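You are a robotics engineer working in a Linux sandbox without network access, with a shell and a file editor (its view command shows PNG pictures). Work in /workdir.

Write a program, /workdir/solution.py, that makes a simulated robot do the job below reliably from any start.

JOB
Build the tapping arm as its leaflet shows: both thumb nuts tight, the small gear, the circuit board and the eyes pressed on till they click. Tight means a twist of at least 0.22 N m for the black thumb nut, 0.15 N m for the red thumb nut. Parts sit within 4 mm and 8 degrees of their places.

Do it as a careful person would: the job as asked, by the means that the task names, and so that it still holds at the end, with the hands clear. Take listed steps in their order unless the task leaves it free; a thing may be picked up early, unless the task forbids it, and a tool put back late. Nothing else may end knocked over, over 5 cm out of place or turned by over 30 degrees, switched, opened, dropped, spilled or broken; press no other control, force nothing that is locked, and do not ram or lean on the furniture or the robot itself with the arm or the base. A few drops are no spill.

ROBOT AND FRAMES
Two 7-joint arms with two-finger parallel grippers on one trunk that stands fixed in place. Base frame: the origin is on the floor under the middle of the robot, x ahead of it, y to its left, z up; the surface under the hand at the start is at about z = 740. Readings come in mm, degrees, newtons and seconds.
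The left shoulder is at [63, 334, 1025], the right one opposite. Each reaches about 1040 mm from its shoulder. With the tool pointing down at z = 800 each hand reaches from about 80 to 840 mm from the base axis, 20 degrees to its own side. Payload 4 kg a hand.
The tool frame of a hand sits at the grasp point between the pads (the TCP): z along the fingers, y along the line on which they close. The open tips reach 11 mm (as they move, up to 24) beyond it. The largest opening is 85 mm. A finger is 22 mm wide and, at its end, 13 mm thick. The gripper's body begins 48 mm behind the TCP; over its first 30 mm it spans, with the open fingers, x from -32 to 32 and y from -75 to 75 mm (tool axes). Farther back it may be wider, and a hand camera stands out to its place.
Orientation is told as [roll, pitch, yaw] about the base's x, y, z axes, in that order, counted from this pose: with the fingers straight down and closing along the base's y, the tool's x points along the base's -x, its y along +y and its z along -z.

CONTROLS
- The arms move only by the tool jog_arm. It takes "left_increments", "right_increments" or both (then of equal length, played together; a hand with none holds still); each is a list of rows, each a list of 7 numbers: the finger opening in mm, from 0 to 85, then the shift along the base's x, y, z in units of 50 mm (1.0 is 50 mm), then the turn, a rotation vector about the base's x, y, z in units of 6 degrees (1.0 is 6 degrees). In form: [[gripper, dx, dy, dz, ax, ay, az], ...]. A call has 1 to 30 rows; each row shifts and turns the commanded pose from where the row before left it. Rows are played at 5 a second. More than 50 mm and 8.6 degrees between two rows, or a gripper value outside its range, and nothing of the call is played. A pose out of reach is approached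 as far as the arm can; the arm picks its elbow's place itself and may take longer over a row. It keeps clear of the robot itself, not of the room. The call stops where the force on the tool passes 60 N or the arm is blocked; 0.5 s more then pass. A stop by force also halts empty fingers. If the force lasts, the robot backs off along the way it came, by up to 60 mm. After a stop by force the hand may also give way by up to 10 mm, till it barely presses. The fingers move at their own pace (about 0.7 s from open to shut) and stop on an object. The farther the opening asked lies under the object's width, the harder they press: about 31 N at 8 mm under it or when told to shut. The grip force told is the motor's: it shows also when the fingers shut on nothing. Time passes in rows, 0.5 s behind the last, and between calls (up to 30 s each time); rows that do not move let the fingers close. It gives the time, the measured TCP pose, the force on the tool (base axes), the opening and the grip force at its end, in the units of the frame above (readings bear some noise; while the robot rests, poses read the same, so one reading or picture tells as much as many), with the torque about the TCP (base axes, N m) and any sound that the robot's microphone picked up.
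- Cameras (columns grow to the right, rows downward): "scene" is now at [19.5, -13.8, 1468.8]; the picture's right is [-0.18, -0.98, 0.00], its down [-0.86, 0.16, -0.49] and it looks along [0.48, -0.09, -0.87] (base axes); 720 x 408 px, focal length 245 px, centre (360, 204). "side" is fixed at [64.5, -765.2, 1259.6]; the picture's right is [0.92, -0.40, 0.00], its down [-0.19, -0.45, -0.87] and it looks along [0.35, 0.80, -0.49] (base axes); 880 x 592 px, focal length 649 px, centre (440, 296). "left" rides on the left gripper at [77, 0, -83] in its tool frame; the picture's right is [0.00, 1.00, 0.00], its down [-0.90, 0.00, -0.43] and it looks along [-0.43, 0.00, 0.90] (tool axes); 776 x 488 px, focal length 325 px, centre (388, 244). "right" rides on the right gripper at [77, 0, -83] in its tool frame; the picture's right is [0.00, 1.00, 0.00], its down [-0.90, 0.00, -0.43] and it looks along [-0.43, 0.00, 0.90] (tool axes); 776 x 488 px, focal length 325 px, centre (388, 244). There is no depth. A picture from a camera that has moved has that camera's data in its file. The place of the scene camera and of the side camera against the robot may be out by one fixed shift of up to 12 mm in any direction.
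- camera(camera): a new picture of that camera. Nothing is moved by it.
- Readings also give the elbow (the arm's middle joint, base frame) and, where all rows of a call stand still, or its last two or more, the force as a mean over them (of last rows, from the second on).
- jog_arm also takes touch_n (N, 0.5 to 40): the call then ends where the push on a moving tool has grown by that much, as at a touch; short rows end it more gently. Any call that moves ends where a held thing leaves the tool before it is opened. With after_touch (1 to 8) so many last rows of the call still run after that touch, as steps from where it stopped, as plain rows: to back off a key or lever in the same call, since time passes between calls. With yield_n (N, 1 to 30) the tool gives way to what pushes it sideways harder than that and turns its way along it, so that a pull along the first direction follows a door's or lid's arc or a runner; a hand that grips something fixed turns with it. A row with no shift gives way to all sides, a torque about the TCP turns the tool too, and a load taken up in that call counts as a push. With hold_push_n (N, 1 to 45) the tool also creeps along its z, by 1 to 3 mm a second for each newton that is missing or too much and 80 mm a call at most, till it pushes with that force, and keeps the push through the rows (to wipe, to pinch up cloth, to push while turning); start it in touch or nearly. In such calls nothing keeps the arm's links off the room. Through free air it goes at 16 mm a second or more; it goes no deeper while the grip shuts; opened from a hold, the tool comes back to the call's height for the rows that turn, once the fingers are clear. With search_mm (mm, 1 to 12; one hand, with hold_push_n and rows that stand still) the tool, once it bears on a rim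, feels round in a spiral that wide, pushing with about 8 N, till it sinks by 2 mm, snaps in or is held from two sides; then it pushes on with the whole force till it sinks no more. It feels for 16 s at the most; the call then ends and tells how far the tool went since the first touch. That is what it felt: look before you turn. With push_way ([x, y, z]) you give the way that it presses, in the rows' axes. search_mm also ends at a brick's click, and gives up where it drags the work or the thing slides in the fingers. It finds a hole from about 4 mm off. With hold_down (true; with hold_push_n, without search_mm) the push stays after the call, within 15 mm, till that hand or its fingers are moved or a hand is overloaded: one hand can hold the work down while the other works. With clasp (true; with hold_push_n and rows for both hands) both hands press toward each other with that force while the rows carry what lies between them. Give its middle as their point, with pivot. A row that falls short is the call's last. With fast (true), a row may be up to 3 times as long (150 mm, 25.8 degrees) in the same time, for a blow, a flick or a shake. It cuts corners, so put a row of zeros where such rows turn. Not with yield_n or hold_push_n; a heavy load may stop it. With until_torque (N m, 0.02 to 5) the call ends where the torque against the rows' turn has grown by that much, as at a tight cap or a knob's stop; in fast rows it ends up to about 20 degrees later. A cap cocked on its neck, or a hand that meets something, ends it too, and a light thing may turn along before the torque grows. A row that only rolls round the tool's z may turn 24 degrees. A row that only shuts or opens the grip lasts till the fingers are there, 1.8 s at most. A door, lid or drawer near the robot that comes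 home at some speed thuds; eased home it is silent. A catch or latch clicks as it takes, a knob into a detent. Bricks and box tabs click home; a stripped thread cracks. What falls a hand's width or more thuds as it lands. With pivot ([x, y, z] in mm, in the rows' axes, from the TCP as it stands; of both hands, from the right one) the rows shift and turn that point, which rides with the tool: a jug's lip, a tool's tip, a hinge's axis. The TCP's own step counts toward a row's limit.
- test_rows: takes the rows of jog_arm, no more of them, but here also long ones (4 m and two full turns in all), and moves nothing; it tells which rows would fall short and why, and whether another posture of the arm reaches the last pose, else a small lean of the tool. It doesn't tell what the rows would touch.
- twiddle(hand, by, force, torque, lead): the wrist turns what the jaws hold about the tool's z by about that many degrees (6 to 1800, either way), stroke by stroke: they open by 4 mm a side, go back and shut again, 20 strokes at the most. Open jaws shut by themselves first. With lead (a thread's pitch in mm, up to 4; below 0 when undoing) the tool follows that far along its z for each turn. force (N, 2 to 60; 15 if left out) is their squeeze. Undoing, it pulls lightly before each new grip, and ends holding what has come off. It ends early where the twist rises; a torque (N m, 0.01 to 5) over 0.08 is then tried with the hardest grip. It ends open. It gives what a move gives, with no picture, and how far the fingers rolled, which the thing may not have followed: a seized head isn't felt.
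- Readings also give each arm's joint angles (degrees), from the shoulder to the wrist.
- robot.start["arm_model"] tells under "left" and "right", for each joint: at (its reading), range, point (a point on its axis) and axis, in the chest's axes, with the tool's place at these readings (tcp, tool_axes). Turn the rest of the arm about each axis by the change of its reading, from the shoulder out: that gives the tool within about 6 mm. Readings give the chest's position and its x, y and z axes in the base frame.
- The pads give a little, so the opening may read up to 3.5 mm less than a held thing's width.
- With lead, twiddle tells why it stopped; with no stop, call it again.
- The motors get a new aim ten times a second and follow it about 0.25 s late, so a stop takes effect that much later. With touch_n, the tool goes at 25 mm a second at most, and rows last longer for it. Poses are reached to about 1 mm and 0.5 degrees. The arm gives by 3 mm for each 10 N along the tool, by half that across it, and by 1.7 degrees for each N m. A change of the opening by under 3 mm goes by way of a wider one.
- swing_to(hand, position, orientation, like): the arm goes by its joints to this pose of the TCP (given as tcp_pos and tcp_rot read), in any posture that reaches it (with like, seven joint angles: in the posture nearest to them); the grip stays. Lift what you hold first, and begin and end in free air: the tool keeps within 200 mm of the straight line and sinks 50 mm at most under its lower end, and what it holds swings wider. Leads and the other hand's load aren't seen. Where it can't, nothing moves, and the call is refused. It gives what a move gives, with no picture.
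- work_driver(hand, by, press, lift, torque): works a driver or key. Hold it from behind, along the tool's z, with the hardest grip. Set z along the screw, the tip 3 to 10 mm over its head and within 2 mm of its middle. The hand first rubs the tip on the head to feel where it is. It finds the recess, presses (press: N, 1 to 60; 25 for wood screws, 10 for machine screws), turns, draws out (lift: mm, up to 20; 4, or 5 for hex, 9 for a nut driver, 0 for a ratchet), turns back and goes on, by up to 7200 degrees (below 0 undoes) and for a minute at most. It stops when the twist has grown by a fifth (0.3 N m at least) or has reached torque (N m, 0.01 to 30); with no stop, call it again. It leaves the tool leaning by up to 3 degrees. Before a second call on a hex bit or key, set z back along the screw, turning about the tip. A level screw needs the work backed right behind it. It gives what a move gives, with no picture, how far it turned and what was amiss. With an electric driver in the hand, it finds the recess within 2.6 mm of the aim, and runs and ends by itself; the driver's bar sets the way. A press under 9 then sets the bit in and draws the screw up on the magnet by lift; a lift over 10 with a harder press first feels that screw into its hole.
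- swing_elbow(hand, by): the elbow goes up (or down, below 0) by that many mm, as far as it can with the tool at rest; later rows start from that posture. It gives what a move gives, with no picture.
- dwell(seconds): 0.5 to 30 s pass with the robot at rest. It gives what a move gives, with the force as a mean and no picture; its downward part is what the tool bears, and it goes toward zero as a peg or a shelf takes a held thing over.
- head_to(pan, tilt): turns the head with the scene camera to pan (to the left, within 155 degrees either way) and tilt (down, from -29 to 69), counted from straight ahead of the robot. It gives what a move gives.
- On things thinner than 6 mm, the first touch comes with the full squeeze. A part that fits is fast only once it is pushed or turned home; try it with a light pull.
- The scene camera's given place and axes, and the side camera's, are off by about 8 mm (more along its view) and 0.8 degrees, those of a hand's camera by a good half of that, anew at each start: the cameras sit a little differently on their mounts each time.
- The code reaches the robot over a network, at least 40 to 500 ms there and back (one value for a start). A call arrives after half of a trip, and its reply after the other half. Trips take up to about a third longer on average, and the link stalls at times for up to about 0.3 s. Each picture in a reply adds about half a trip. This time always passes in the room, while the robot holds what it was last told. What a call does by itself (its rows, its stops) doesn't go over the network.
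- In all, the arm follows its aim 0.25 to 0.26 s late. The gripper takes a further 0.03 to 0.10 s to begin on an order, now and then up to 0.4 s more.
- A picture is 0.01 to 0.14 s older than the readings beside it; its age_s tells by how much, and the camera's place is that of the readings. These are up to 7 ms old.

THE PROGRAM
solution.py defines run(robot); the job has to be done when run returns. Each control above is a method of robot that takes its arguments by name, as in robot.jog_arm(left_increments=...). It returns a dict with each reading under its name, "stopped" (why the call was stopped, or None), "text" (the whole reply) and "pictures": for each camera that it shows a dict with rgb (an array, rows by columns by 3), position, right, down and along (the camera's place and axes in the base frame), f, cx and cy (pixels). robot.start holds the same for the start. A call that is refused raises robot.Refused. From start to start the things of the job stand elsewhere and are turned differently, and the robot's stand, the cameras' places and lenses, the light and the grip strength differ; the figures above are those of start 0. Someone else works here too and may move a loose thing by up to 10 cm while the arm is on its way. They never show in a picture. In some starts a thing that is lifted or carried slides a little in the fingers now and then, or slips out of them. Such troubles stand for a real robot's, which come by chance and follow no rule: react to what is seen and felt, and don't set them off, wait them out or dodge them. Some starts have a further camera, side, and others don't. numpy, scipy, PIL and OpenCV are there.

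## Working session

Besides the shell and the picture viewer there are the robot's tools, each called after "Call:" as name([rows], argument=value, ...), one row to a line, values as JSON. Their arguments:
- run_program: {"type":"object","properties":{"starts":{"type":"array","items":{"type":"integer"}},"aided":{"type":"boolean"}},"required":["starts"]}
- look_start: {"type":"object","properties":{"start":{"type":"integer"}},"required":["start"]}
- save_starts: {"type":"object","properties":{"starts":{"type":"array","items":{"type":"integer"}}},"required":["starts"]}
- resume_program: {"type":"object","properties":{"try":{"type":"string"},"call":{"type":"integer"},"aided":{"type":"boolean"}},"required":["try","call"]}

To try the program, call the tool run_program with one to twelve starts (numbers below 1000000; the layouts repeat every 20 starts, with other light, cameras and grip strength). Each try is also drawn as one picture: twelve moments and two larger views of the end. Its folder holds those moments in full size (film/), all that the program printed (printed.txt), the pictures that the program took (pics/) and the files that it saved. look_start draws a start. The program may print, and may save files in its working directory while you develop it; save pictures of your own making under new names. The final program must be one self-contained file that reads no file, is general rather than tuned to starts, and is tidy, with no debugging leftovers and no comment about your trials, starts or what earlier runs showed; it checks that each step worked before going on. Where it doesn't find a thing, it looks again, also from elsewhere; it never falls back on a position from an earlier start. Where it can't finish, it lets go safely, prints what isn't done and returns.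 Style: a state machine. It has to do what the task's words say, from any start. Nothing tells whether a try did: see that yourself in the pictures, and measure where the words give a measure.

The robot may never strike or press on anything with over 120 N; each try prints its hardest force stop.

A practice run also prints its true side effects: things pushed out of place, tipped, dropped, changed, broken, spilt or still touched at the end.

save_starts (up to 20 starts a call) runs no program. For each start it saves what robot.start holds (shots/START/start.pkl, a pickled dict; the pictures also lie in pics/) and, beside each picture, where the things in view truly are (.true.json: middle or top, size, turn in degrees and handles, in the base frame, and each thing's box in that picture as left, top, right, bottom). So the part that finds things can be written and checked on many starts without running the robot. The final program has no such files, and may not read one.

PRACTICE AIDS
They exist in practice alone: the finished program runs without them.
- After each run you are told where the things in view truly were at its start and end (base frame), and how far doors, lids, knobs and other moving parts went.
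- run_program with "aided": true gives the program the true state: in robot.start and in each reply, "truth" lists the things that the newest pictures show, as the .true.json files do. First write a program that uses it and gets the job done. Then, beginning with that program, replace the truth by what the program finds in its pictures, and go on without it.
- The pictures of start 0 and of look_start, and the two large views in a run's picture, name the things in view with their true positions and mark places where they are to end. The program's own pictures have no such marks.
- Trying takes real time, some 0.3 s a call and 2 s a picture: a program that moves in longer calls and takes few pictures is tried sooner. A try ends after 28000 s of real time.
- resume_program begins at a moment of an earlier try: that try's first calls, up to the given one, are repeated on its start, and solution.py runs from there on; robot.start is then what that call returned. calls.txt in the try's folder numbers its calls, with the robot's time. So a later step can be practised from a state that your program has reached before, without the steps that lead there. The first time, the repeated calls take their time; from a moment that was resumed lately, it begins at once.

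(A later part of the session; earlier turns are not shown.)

Call:
run_program(starts=[0,2,3,4,5,6,7,8], aided=true)

```text
start 0: the program ran to its end; ended at 498 s after 299 calls; force stops 0; side effects: none; picture: runs/015_start0/film.png
truly, at the start (base frame, mm): arm base middle [318.0, 41.0, 786.0], turned -90.0 degrees; blue motor middle [435.0, 98.0, 759.0], turned 27.0 degrees; yellow battery middle [401.0, 212.0, 749.0], turned -44.0 degrees; orange spacer middle [343.0, 232.0, 754.0], turned -46.0 degrees; big white gear middle [277.0, 256.0, 745.0], turned -91.0 degrees; teal upper arm middle [596.0, -256.0, 759.0], turned -3.0 degrees; brass ring middle [433.0, 274.0, 744.0], turned -157.0 degrees; white forearm middle [368.0, -178.0, 750.0], turned -69.0 degrees; purple tapper middle [355.0, -290.0, 790.0], turned -90.0 degrees; small red gear middle [363.0, 343.0, 746.0], turned 51.0 degrees; green circuit board middle [487.0, 336.0, 746.0], turned -126.0 degrees; black thumb nut middle [273.0, -295.0, 747.0], turned 57.0 degrees; red thumb nut middle [294.0, -383.0, 746.0], turned 86.0 degrees; googly eye middle [446.0, -149.0, 747.0], turned 105.0 degrees; googly eye middle [271.0, -119.0, 747.0], turned -23.0 degrees; lid middle [450.0, 620.0, 908.0], turned -95.0 degrees
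truly, at the end (base frame, mm): arm base middle [319.0, 41.0, 786.0], turned -90.0 degrees; blue motor middle [301.0, 107.0, 777.0], turned 90.0 degrees; yellow battery middle [278.0, 29.0, 767.0], turned -90.0 degrees; orange spacer middle [339.0, 107.0, 772.0], turned -54.0 degrees; big white gear middle [339.0, 106.0, 792.0], turned -75.0 degrees; teal upper arm middle [339.0, 51.0, 816.0], turned -90.0 degrees; brass ring middle [339.0, 106.0, 815.0], turned -158.0 degrees; white forearm middle [368.0, -178.0, 750.0], turned -69.0 degrees; purple tapper middle [355.0, -290.0, 790.0], turned -90.0 degrees; small red gear middle [301.0, 107.0, 793.0], turned 53.0 degrees; green circuit board middle [366.0, -38.0, 764.0], turned -90.0 degrees; black thumb nut middle [273.0, -295.0, 747.0], turned 57.0 degrees; red thumb nut middle [294.0, -383.0, 746.0], turned 86.0 degrees; googly eye middle [446.0, -149.0, 747.0], turned 105.0 degrees; googly eye middle [271.0, -119.0, 747.0], turned -23.0 degrees; leaflet middle [592.0, 40.0, 873.0], turned -90.0 degrees
229 take: the jaws did not close on the black nut
244 take: the jaws did not close on the black nut
258 take: the jaws did not close on the black nut
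273 take: the jaws did not close on the black nut
287 take: the jaws did not close on the black nut
290 approach: row 1 steps farther than a row can; nothing moved
293 approach: row 1 steps farther than a row can; nothing moved
296 approach: row 1 steps farther than a row can; nothing moved
299 approach: row 1 steps farther than a row can; nothing moved
299 Not done: black nut, forearm, tapper, red nut, eye, eye

start 2: the program ran to its end; ended at 1081 s after 371 calls; force stops 0; side effects: none; picture: runs/015_start2/film.png
truly, at the start (base frame, mm): arm base middle [391.0, 31.0, 786.0], turned 95.0 degrees; blue motor middle [358.0, 224.0, 759.0], turned -65.0 degrees; yellow battery middle [399.0, 316.0, 749.0], turned 173.0 degrees; orange spacer middle [460.0, 310.0, 754.0], turned 92.0 degrees; big white gear middle [682.0, 364.0, 745.0], turned -93.0 degrees; teal upper arm middle [551.0, -300.0, 759.0], turned -22.0 degrees; brass ring middle [453.0, 237.0, 744.0], turned -32.0 degrees; white forearm middle [385.0, -218.0, 750.0], turned 76.0 degrees; purple tapper middle [455.0, -290.0, 790.0], turned -90.0 degrees; small red gear middle [334.0, 334.0, 746.0], turned -147.0 degrees; green circuit board middle [523.0, 197.0, 746.0], turned 70.0 degrees; black thumb nut middle [526.0, -14.0, 747.0], turned 94.0 degrees; red thumb nut middle [542.0, 129.0, 746.0], turned 178.0 degrees; googly eye middle [525.0, -153.0, 747.0], turned 97.0 degrees; googly eye middle [475.0, -401.0, 747.0], turned 162.0 degrees; lid middle [550.0, 620.0, 908.0], turned -95.0 degrees
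truly, at the end (base frame, mm): arm base middle [391.0, 32.0, 786.0], turned 95.0 degrees; blue motor middle [413.0, -31.0, 777.0], turned -85.0 degrees; yellow battery middle [430.0, 48.0, 767.0], turned 95.0 degrees; orange spacer middle [376.0, -35.0, 772.0], turned 95.0 degrees; big white gear middle [376.0, -35.0, 792.0], turned -132.0 degrees; teal upper arm middle [371.0, 20.0, 816.0], turned 95.0 degrees; brass ring middle [376.0, -35.0, 815.0], turned -18.0 degrees; white forearm middle [394.0, 100.0, 821.0], turned 43.0 degrees; purple tapper middle [421.0, 125.0, 804.0], turned -97.0 degrees; small red gear middle [413.0, -31.0, 793.0], turned -141.0 degrees; green circuit board middle [337.0, 107.0, 764.0], turned 95.0 degrees; black thumb nut middle [376.0, -35.0, 827.0], turned 80.0 degrees; red thumb nut middle [367.0, 75.0, 831.0], turned 166.0 degrees; googly eye middle [411.0, 92.0, 832.0], turned 45.0 degrees; googly eye middle [388.0, 117.0, 832.0], turned -143.0 degrees; lid middle [550.0, 620.0, 908.0], turned -95.0 degrees
211 carry: stopped in row 6 (left hand): the held thing left the tool; the commanded pose is now the measured one
371 The tapping arm is built.

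start 3: the program ran to its end; ended at 1122 s after 381 calls; force stops 0; side effects: none; picture: runs/015_start3/film.png
truly, at the start (base frame, mm): arm base middle [355.0, -110.0, 786.0], turned -90.0 degrees; blue motor middle [252.0, 190.0, 759.0], turned -16.0 degrees; yellow battery middle [283.0, 139.0, 749.0], turned 4.0 degrees; orange spacer middle [254.0, 237.0, 754.0], turned 70.0 degrees; big white gear middle [254.0, 66.0, 745.0], turned 90.0 degrees; teal upper arm middle [414.0, -358.0, 759.0], turned -96.0 degrees; brass ring middle [439.0, 129.0, 744.0], turned 48.0 degrees; white forearm middle [301.0, -293.0, 750.0], turned -177.0 degrees; purple tapper middle [355.0, -440.0, 790.0], turned -90.0 degrees; small red gear middle [627.0, 194.0, 746.0], turned -49.0 degrees; green circuit board middle [360.0, 106.0, 746.0], turned -100.0 degrees; black thumb nut middle [350.0, -381.0, 747.0], turned 9.0 degrees; red thumb nut middle [556.0, -379.0, 746.0], turned -53.0 degrees; googly eye middle [461.0, -217.0, 747.0], turned -12.0 degrees; googly eye middle [410.0, -260.0, 747.0], turned 67.0 degrees; leaflet middle [592.0, -110.0, 873.0], turned -90.0 degrees
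truly, at the end (base frame, mm): arm base middle [356.0, -110.0, 786.0], turned -90.0 degrees; blue motor middle [338.0, -46.0, 777.0], turned -90.0 degrees; yellow battery middle [316.0, -122.0, 767.0], turned 90.0 degrees; orange spacer middle [376.0, -45.0, 772.0], turned -6.0 degrees; big white gear middle [376.0, -45.0, 792.0], turned 90.0 degrees; teal upper arm middle [375.0, -100.0, 816.0], turned -91.0 degrees; brass ring middle [376.0, -45.0, 815.0], turned 47.0 degrees; white forearm middle [345.0, -177.0, 821.0], turned -143.0 degrees; purple tapper middle [315.0, -200.0, 804.0], turned -103.0 degrees; small red gear middle [338.0, -46.0, 793.0], turned -48.0 degrees; green circuit board middle [402.0, -190.0, 764.0], turned -90.0 degrees; black thumb nut middle [376.0, -45.0, 827.0], turned 21.0 degrees; red thumb nut middle [375.0, -155.0, 831.0], turned -71.0 degrees; googly eye middle [349.0, -196.0, 832.0], turned -50.0 degrees; googly eye middle [329.0, -168.0, 832.0], turned 74.0 degrees; magnifying glass middle [320.0, 770.0, 829.0], turned -86.0 degrees
335 approach: there is no clear way
381 The tapping arm is built.

start 4: the program crashed; ended at 481 s after 240 calls; force stops 0; side effects: none; picture: runs/015_start4/film.png
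truly, at the start (base frame, mm): arm base middle [505.0, -10.0, 786.0], turned -90.0 degrees; blue motor middle [610.0, 45.0, 759.0], turned -151.0 degrees; yellow battery middle [572.0, 327.0, 749.0], turned -98.0 degrees; orange spacer middle [482.0, 164.0, 754.0], turned 1.0 degrees; big white gear middle [493.0, 269.0, 745.0], turned -175.0 degrees; teal upper arm middle [392.0, 64.0, 759.0], turned 96.0 degrees; brass ring middle [714.0, 290.0, 744.0], turned -23.0 degrees; white forearm middle [539.0, -232.0, 750.0], turned 58.0 degrees; purple tapper middle [505.0, -340.0, 790.0], turned -90.0 degrees; small red gear middle [541.0, 163.0, 746.0], turned -66.0 degrees; green circuit board middle [424.0, 302.0, 746.0], turned 96.0 degrees; black thumb nut middle [448.0, -212.0, 747.0], turned 98.0 degrees; red thumb nut middle [401.0, -331.0, 746.0], turned 86.0 degrees; googly eye middle [416.0, -406.0, 747.0], turned 105.0 degrees; googly eye middle [570.0, -377.0, 747.0], turned -6.0 degrees; lid middle [600.0, 570.0, 908.0], turned -95.0 degrees
truly, at the end (base frame, mm): arm base middle [504.0, -9.0, 786.0], turned -90.0 degrees; blue motor middle [486.0, 55.0, 777.0], turned -90.0 degrees; yellow battery middle [465.0, -21.0, 767.0], turned -89.0 degrees; orange spacer middle [524.0, 56.0, 772.0], turned 1.0 degrees; big white gear middle [524.0, 56.0, 792.0], turned -174.0 degrees; teal upper arm middle [524.0, 1.0, 816.0], turned -89.0 degrees; brass ring middle [523.0, 56.0, 815.0], turned -24.0 degrees; white forearm middle [539.0, -232.0, 750.0], turned 58.0 degrees; purple tapper middle [505.0, -340.0, 790.0], turned -90.0 degrees; small red gear middle [486.0, 55.0, 793.0], turned -65.0 degrees; green circuit board middle [552.0, -89.0, 764.0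], turned 90.0 degrees; black thumb nut middle [448.0, -212.0, 747.0], turned 98.0 degrees; red thumb nut middle [401.0, -331.0, 746.0], turned 86.0 degrees; googly eye middle [416.0, -406.0, 747.0], turned 105.0 degrees; googly eye middle [570.0, -377.0, 747.0], turned -6.0 degrees; blue lead middle [477.0, -505.0, 743.0]
Traceback (most recent call last):
  File "solution.py", line 1687, in run
    else: j.run()
          ~~~~~^^
  File "solution.py", line 1312, in run
    state = self.enter(state)
  File "solution.py", line 1670, in _e
    try: return _enter(self,state)
                ~~~~~~^^^^^^^^^^^^
  File "solution.py", line 1322, in enter
    return state()
  File "solution.py", line 1460, in approach
    if not self.place.pinpoint(view, part):
           ~~~~~~~~~~~~~~~~~~~^^^^^^^^^^^^
  File "solution.py", line 1225, in pinpoint
    for each in [part] + twins * (score > 0.3):
                         ~~~~~~^~~~~~~~~~~~~~~
TypeError: can't multiply sequence by non-int of type 'numpy.bool'

start 5: the program ran to its end; ended at 519 s after 191 calls; force stops 0; side effects: ta motor is still touched; picture: runs/015_start5/film.png
truly, at the start (base frame, mm): arm base middle [355.0, 40.0, 786.0], turned -90.0 degrees; blue motor middle [354.0, 293.0, 759.0], turned 103.0 degrees; yellow battery middle [237.0, 56.0, 749.0], turned -92.0 degrees; orange spacer middle [463.0, 64.0, 754.0], turned 126.0 degrees; big white gear middle [497.0, 377.0, 745.0], turned -99.0 degrees; teal upper arm middle [440.0, -328.0, 759.0], turned -69.0 degrees; brass ring middle [414.0, 224.0, 744.0], turned -26.0 degrees; white forearm middle [320.0, -201.0, 750.0], turned -5.0 degrees; purple tapper middle [355.0, -290.0, 790.0], turned -90.0 degrees; small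 red gear middle [267.0, 254.0, 746.0], turned -11.0 degrees; green circuit board middle [340.0, 217.0, 746.0], turned 14.0 degrees; black thumb nut middle [230.0, -23.0, 747.0], turned -56.0 degrees; red thumb nut middle [303.0, -349.0, 746.0], turned 116.0 degrees; googly eye middle [591.0, -264.0, 747.0], turned 34.0 degrees; googly eye middle [402.0, -147.0, 747.0], turned -32.0 degrees; leaflet middle [592.0, 40.0, 873.0], turned -90.0 degrees
truly, at the end (base frame, mm): arm base middle [352.0, 44.0, 786.0], turned -89.0 degrees; blue motor middle [332.0, 108.0, 778.0], turned 91.0 degrees; yellow battery middle [312.0, 31.0, 767.0], turned -89.0 degrees; orange spacer middle [463.0, 64.0, 754.0], turned 126.0 degrees; big white gear middle [497.0, 377.0, 745.0], turned -99.0 degrees; teal upper arm middle [440.0, -328.0, 759.0], turned -69.0 degrees; brass ring middle [414.0, 224.0, 744.0], turned -26.0 degrees; white forearm middle [320.0, -201.0, 750.0], turned -5.0 degrees; purple tapper middle [355.0, -290.0, 790.0], turned -90.0 degrees; small red gear middle [267.0, 254.0, 746.0], turned -11.0 degrees; green circuit board middle [340.0, 217.0, 746.0], turned 14.0 degrees; black thumb nut middle [230.0, -23.0, 747.0], turned -56.0 degrees; red thumb nut middle [303.0, -349.0, 746.0], turned 116.0 degrees; googly eye middle [591.0, -264.0, 747.0], turned 34.0 degrees; googly eye middle [402.0, -147.0, 747.0], turned -32.0 degrees; leaflet middle [592.0, 40.0, 873.0], turned -90.0 degrees
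96 lower: the motor stopped 7.1 mm short
109 lower: the motor stopped 6.8 mm short
122 lower: the motor stopped 7.0 mm short
132 lower: the motor stopped 6.8 mm short
143 lower: the motor stopped 6.5 mm short
156 lower: the motor stopped 5.7 mm short
169 lower: the motor stopped 5.8 mm short
179 lower: the motor stopped 6.4 mm short
191 lower: the motor stopped 5.9 mm short
191 Not done: motor, board, small gear, spacer, big gear, upper arm, ring, black nut, forearm, tapper, red nut, eye, eye

start 6: the program crashed; ended at 361 s after 171 calls; force stops 0; side effects: none; picture: runs/015_start6/film.png
truly, at the start (base frame, mm): arm base middle [440.0, 9.0, 786.0], turned -81.0 degrees; blue motor middle [662.0, 283.0, 759.0], turned -72.0 degrees; yellow battery middle [450.0, 300.0, 749.0], turned 152.0 degrees; orange spacer middle [307.0, 230.0, 754.0], turned 169.0 degrees; big white gear middle [307.0, 159.0, 745.0], turned 102.0 degrees; teal upper arm middle [512.0, -351.0, 759.0], turned 18.0 degrees; brass ring middle [464.0, 193.0, 744.0], turned -131.0 degrees; white forearm middle [456.0, -209.0, 750.0], turned -79.0 degrees; purple tapper middle [405.0, -340.0, 790.0], turned -90.0 degrees; small red gear middle [377.0, 212.0, 746.0], turned -100.0 degrees; green circuit board middle [376.0, 294.0, 746.0], turned 75.0 degrees; black thumb nut middle [377.0, -229.0, 747.0], turned 32.0 degrees; red thumb nut middle [386.0, -445.0, 746.0], turned -149.0 degrees; googly eye middle [304.0, -155.0, 747.0], turned 49.0 degrees; googly eye middle [314.0, -327.0, 747.0], turned -98.0 degrees; leaflet middle [642.0, -10.0, 873.0], turned -90.0 degrees
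truly, at the end (base frame, mm): arm base middle [440.0, 9.0, 786.0], turned -81.0 degrees; blue motor middle [413.0, 71.0, 777.0], turned -81.0 degrees; yellow battery middle [401.0, -9.0, 767.0], turned 99.0 degrees; orange spacer middle [449.0, 77.0, 772.0], turned 163.0 degrees; big white gear middle [390.0, 185.0, 745.0], turned 107.0 degrees; teal upper arm middle [512.0, -351.0, 759.0], turned 18.0 degrees; brass ring middle [464.0, 193.0, 744.0], turned -131.0 degrees; white forearm middle [456.0, -209.0, 750.0], turned -79.0 degrees; purple tapper middle [405.0, -340.0, 790.0], turned -90.0 degrees; small red gear middle [413.0, 71.0, 793.0], turned -107.0 degrees; green circuit board middle [498.0, -63.0, 764.0], turned -82.0 degrees; black thumb nut middle [377.0, -229.0, 747.0], turned 32.0 degrees; red thumb nut middle [386.0, -445.0, 746.0], turned -149.0 degrees; googly eye middle [304.0, -155.0, 747.0], turned 49.0 degrees; googly eye middle [314.0, -327.0, 747.0], turned -98.0 degrees; leaflet middle [642.0, -10.0, 873.0], turned -90.0 degrees
166 take: the jaws did not close on the big gear
Traceback (most recent call last):
  File "solution.py", line 1687, in run
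    else: j.run()
          ~~~~~^^
  File "solution.py", line 1312, in run
    state = self.enter(state)
  File "solution.py", line 1670, in _e
    try: return _enter(self,state)
                ~~~~~~^^^^^^^^^^^^
  File "solution.py", line 1322, in enter
    return state()
  File "solution.py", line 1460, in approach
    if not self.place.pinpoint(view, part):
           ~~~~~~~~~~~~~~~~~~~^^^^^^^^^^^^
  File "solution.py", line 1225, in pinpoint
    for each in [part] + twins * (score > 0.3):
                         ~~~~~~^~~~~~~~~~~~~~~
TypeError: can't multiply sequence by non-int of type 'numpy.bool'

start 7: the program ran to its end; ended at 1073 s after 358 calls; force stops 0; side effects: none; picture: runs/015_start7/film.png
truly, at the start (base frame, mm): arm base middle [355.0, -60.0, 786.0], turned -90.0 degrees; blue motor middle [308.0, 265.0, 759.0], turned -25.0 degrees; yellow battery middle [406.0, 215.0, 749.0], turned -54.0 degrees; orange spacer middle [245.0, -132.0, 754.0], turned 136.0 degrees; big white gear middle [240.0, 11.0, 745.0], turned -77.0 degrees; teal upper arm middle [447.0, -330.0, 759.0], turned -100.0 degrees; brass ring middle [333.0, 143.0, 744.0], turned 8.0 degrees; white forearm middle [352.0, -252.0, 750.0], turned -94.0 degrees; purple tapper middle [355.0, -390.0, 790.0], turned -90.0 degrees; small red gear middle [432.0, 139.0, 746.0], turned -136.0 degrees; green circuit board middle [564.0, 196.0, 746.0], turned 11.0 degrees; black thumb nut middle [415.0, -451.0, 747.0], turned 129.0 degrees; red thumb nut middle [377.0, -342.0, 746.0], turned 158.0 degrees; googly eye middle [434.0, -215.0, 747.0], turned -159.0 degrees; googly eye middle [276.0, -219.0, 747.0], turned 113.0 degrees; leaflet middle [592.0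, -60.0, 873.0], turned -90.0 degrees
truly, at the end (base frame, mm): arm base middle [355.0, -60.0, 786.0], turned -90.0 degrees; blue motor middle [338.0, 5.0, 777.0], turned -90.0 degrees; yellow battery middle [315.0, -71.0, 767.0], turned -90.0 degrees; orange spacer middle [375.0, 5.0, 772.0], turned 136.0 degrees; big white gear middle [375.0, 5.0, 792.0], turned -77.0 degrees; teal upper arm middle [375.0, -50.0, 816.0], turned -91.0 degrees; brass ring middle [375.0, 5.0, 815.0], turned 8.0 degrees; white forearm middle [345.0, -128.0, 821.0], turned -142.0 degrees; purple tapper middle [316.0, -151.0, 804.0], turned -128.0 degrees; small red gear middle [338.0, 5.0, 793.0], turned -136.0 degrees; green circuit board middle [402.0, -140.0, 764.0], turned -90.0 degrees; black thumb nut middle [375.0, 5.0, 827.0], turned 105.0 degrees; red thumb nut middle [374.0, -105.0, 831.0], turned 145.0 degrees; googly eye middle [328.0, -120.0, 832.0], turned 163.0 degrees; googly eye middle [350.0, -146.0, 832.0], turned 75.0 degrees; lid middle [450.0, 520.0, 908.0], turned -95.0 degrees
358 The tapping arm is built.

start 8: the program ran to its end; ended at 385 s after 190 calls; force stops 0; side effects: none; picture: runs/015_start8/film.png
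truly, at the start (base frame, mm): arm base middle [418.0, -67.0, 786.0], turned -91.0 degrees; blue motor middle [289.0, 22.0, 759.0], turned -14.0 degrees; yellow battery middle [539.0, 196.0, 749.0], turned 40.0 degrees; orange spacer middle [469.0, 106.0, 754.0], turned 168.0 degrees; big white gear middle [404.0, 213.0, 745.0], turned 29.0 degrees; teal upper arm middle [614.0, -387.0, 759.0], turned -10.0 degrees; brass ring middle [300.0, 144.0, 744.0], turned -179.0 degrees; white forearm middle [461.0, -357.0, 750.0], turned -83.0 degrees; purple tapper middle [405.0, -440.0, 790.0], turned -90.0 degrees; small red gear middle [541.0, 251.0, 746.0], turned 88.0 degrees; green circuit board middle [564.0, 130.0, 746.0], turned 7.0 degrees; black thumb nut middle [388.0, -546.0, 747.0], turned 134.0 degrees; red thumb nut middle [367.0, -285.0, 746.0], turned -42.0 degrees; googly eye middle [388.0, -363.0, 747.0], turned 7.0 degrees; googly eye middle [338.0, -226.0, 747.0], turned 105.0 degrees; leaflet middle [624.0, -116.0, 873.0], turned -92.0 degrees
truly, at the end (base frame, mm): arm base middle [419.0, -67.0, 786.0], turned -90.0 degrees; blue motor middle [403.0, -2.0, 777.0], turned -91.0 degrees; yellow battery middle [378.0, -79.0, 767.0], turned 89.0 degrees; orange spacer middle [439.0, -3.0, 772.0], turned 170.0 degrees; big white gear middle [439.0, -2.0, 792.0], turned 74.0 degrees; teal upper arm middle [614.0, -387.0, 759.0], turned -10.0 degrees; brass ring middle [300.0, 144.0, 744.0], turned -179.0 degrees; white forearm middle [461.0, -357.0, 750.0], turned -83.0 degrees; purple tapper middle [405.0, -440.0, 790.0], turned -90.0 degrees; small red gear middle [403.0, -2.0, 793.0], turned 27.0 degrees; green circuit board middle [465.0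, -147.0, 764.0], turned -91.0 degrees; black thumb nut middle [388.0, -546.0, 747.0], turned 134.0 degrees; red thumb nut middle [367.0, -285.0, 746.0], turned -42.0 degrees; googly eye middle [388.0, -363.0, 747.0], turned 7.0 degrees; googly eye middle [338.0, -226.0, 747.0], turned 105.0 degrees; leaflet middle [624.0, -116.0, 873.0], turned -92.0 degrees
190 choose: no hand can take the upper arm to its place
190 Not done: upper arm, ring, black nut, forearm, tapper, red nut, eye, eye
```

```bash
cd /workdir; sed -n 16,26p /tmp/mon.txt; grep -h END runs/015*/log.txt; for s in 0 5; do echo == $s; sed -n 2p runs/015_start$s/log.txt; done; tail -42 runs/015_start0/log.txt | head -14 | cut -c1-170; tail -8 runs/015_start0/log.txt | cut -c1-170; echo; sed -n 3,32p runs/015_start5/log.txt | cut -c1-170
```

```text
11:01:55
Mem:            3987         676        3081          13         450        3310
  RSS %CPU CMD
11:02:15
Mem:            3987         936        2804          13         468        3050
  RSS %CPU CMD
11:02:35
  END clock 497.3 calls 299 cpu 84.682790482 MB 316
  END clock 1080.6 calls 371 cpu 102.489967909 MB 312
  END clock 1121.6 calls 381 cpu 116.169512608 MB 315
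  END clock 518.6 calls 191 cpu 62.31564679 MB 315
  END clock 1072.5 calls 358 cpu 95.126318175 MB 316
  END clock 384.6 calls 190 cpu 102.582176321 MB 311
== 0
7 survey scene[0. 0. 0.] left[-2.5  5.7 -2.5] right[ 1.3  0.5 -1. ] base:[0.4 0.2 0.2] y0.1 missing [] bas=0.51 [43s]
== 5
7 survey scene[0. 0. 0.] left[ 5.9 -1.2  2.7] right[-3.8 -1.6 -5.1] base:[0.8 0.2 0.2] y0.0 missing [] bas=0.47 [45s]
216 approach black nut:[-0.5  1.5  0. ] bla=0.61 
219 take w0.3  
take: the jaws did not close on the black nut
229 recover   
231 choose == black nut left 2.7 w34 lean 0  
231 approach black nut:[-0.9 -0.1  0. ] bla=0.57 
234 take w0.0  
take: the jaws did not close on the black nut
244 recover   
246 choose == black nut left 2.7 w34 lean 0  
246 approach black nut:[-1.1  0.2  0. ] bla=0.58 
249 take w0.0  
take: the jaws did not close on the black nut
258 recover   
approach: row 1 steps farther than a row can; nothing moved
296 recover   
298 choose == black nut left 2.7 w34 lean 0  
298 approach black nut:[-1.   0.3  0. ]  
approach: row 1 steps farther than a row can; nothing moved
Not done: black nut, forearm, tapper, red nut, eye, eye
299 give_up   
  END clock 497.3 calls 299 cpu 84.682790482 MB 316

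58 choose == battery left 1.0 w48 lean 0  
58 approach battery:[0.8 0.1 0.5] y0.1 bat=0.38 
63 take w48.0  
70 align battery:[1.  0.7 0.3] y0.5 t2/0 base:[0.6 0.3 0.2] y0.1 bat=0.68 bas=0.36 
    > 73 jog_arm TOUCH 
72 lower gap 0.4 F[1.1 0.3 0.9]  
73 release battery:[ 0.3 -0.3  0.4] y-0.9 base:[0.6 0.2 0.2] y0.1 bas=0.42 bat=0.53 
76 choose == motor left 1.4 w40 lean 0  
76 approach motor:[-0.2 -0.2  0.5] y0.0 mot=0.40 
79 take w40.2  
86 align motor:[-2.1 -0.3  7. ] y-0.1 t2/0 base:[ 0.3 -0.1  0.2] y-0.0 mot=0.22 bas=0.42 
    > 92 jog_arm TOUCH 
    > 94 jog_arm TOUCH 
    > 95 jog_arm SEARCHED 
    > 96 jog_arm TOUCH 
91 lower gap 7.1 F[ 0.8 -0.1  1. ]  
lower: the motor stopped 7.1 mm short
96 recover   
99 align motor:[-1.3  0.3  6.4] y0.2 t1/2 base:[ 0.4 -0.6  0.2] y-0.0 mot=0.24 bas=0.41 
    > 105 jog_arm TOUCH 
    > 106 jog_arm SEARCHED 
    > 107 jog_arm TOUCH 
    > 109 jog_arm TOUCH 
104 lower gap 6.8 F[-0.5  0.7  0.7]  
lower: the motor stopped 6.8 mm short
109 recover   
112 align motor:[-1.9 -0.   6.7] y-0.0 t0/1 base:[ 0.  -0.5  0.2] y-0.1 mot=0.27 bas=0.45 
    > 118 jog_arm TOUCH 
    > 120 jog_arm TOUCH 
    > 121 jog_arm SEARCHED 
```

```bash
cd /workdir && grep -A14 -B4 "left the tool" runs/015_start2/log.txt | cut -c1-170 | head -30; echo; tail -12 runs/015_start6/log.txt | cut -c1-170; echo; tail -3 runs/015_start4/log.txt | cut -c1-170;  grep -A6 -B3 "no clear" runs/015_start3/log.txt | cut -c1-170; grep -h twiddle runs/015_start[237]/log.txt | cut -c1-120 | head -9
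```

```text
197 release upper arm:[0.3 0.6 0.4] y0.4 base:[-0.1  0.3  0.2] y0.2 bas=0.66 upp=0.51 
200 choose == ring left 0.6 w24 lean 0  
200 approach ring:[ 0.9 -0.2  0.5] rin=0.63 
205 take w23.2  
    > 211 jog_arm stopped in row 6 (left hand): the held thing left the tool; the commanded pose is now the measured one 
carry: stopped in row 6 (left hand): the held thing left the tool; the commanded pose is now the measured one
211 recover   
213 choose == ring left 0.6 w24 lean 0  
213 search   
216 choose == ring left 0.6 w24 lean 0  
216 approach ring:[0.2 0.2 0.5] rin=0.61 
219 take w22.4  
226 align ring:[0.  0.  0.4] t0/1 base:[0.  0.5 0.2] y0.3 rin=0.66 bas=0.53 
    > 229 jog_arm TOUCH 
    > 230 jog_arm SEARCHED 
    > 231 jog_arm TOUCH 
228 lower gap -0.2 F[ 0.   0.2 -0.4]  
231 release ring:[0.3 0.8 0.5] base:[0.1 1.  0.3] y0.2 bas=0.50 rin=0.73 
234 choose == black nut right 0.3 w34 lean 0  
234 approach black nut:[-0.3  0.5  0. ] bla=0.60 

142 take w21.0  
149 align spacer:[-0.5 -0.1 -0.5] base:[-0.7  0.5  0.3] y-0.2 spa=0.40 bas=0.40 
    > 156 jog_arm TOUCH 
154 lower gap 0.2 F[0.  1.1 0.7]  
156 release spacer:[-0.3  0.3  0.5] base:[-0.6  0.7  0.3] y-0.2 bas=0.40 spa=0.32 
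159 choose == big gear left 0.2 w51 lean 0  
159 approach big gear:[-0.6  0.5  0. ] big=0.78 
162 take w0.0  
take: the jaws did not close on the big gear
166 recover   
168 choose == big gear left 0.2 w51 lean 0  
168 approach big gear:[-83.6 -25.5   0. ] big=0.03 

232 release ring:[0.8 0.3 0.5] base:[ 0.7 -0.1  0.3] y0.4 bas=0.57 rin=0.70 
235 choose == black nut right 0.3 w34 lean 0  
235 approach black nut:[-112.7 -334.4    0. ] bla=0.17 
329 release red nut:[-0.4 -1.2  0.1] base:[-0.  -0.7  0.2] y-0.2 bas=0.53 red=0.58 
332 choose == eye left 3.6 w17 lean -8  
332 approach eye:[ 0.2 -0.4 -0.3]  
approach: there is no clear way
335 recover   
337 choose == eye left 3.6 w17 lean -8  
337 approach eye:[ 0.1  0.2 -0.3] eye=0.64 
340 take w16.7  
347 align eye:[-0.  -0.  -0.9] t1/1 base:[-0.2  0.1  0.2] y-0.1 forearm:[-0.1 -0.4 -0.5] y-0.0 eye=0.46 bas=0.40 for=0.37 
    > 353 jog_arm TOUCH 
    > 254 twiddle {'fingers rolled': 720.0, 'strokes': 5}  
    > 255 twiddle {'fingers rolled': 720.0, 'strokes': 6}  
    > 256 twiddle {'fingers rolled': 720.0, 'strokes': 6}  
    > 257 twiddle {'fingers rolled': 27.0, 'strokes': 2} the twist at the wrist rose to the torque asked for 
    > 320 twiddle {'fingers rolled': 720.0, 'strokes': 6}  
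    > 321 twiddle {'fingers rolled': 720.0, 'strokes': 6}  
    > 322 twiddle {'fingers rolled': 720.0, 'strokes': 6}  
    > 323 twiddle {'fingers rolled': 2.0, 'strokes': 2} the twist at the wrist rose to the torque asked for 
    > 244 twiddle {'fingers rolled': 720.0, 'strokes': 5}  
```

```bash
cd /workdir && ls && wc -l src/*
```

```text
dev
pics
runs
shots
solution.py
src
start0
   10 src/00_head.py
  193 src/10_geom.py
  138 src/20_kit.py
  162 src/30_space.py
  119 src/35_plan.py
   96 src/40_arm.py
  150 src/50_view.py
  171 src/55_colour.py
  239 src/58_place.py
  340 src/60_job.py
 1618 total
```

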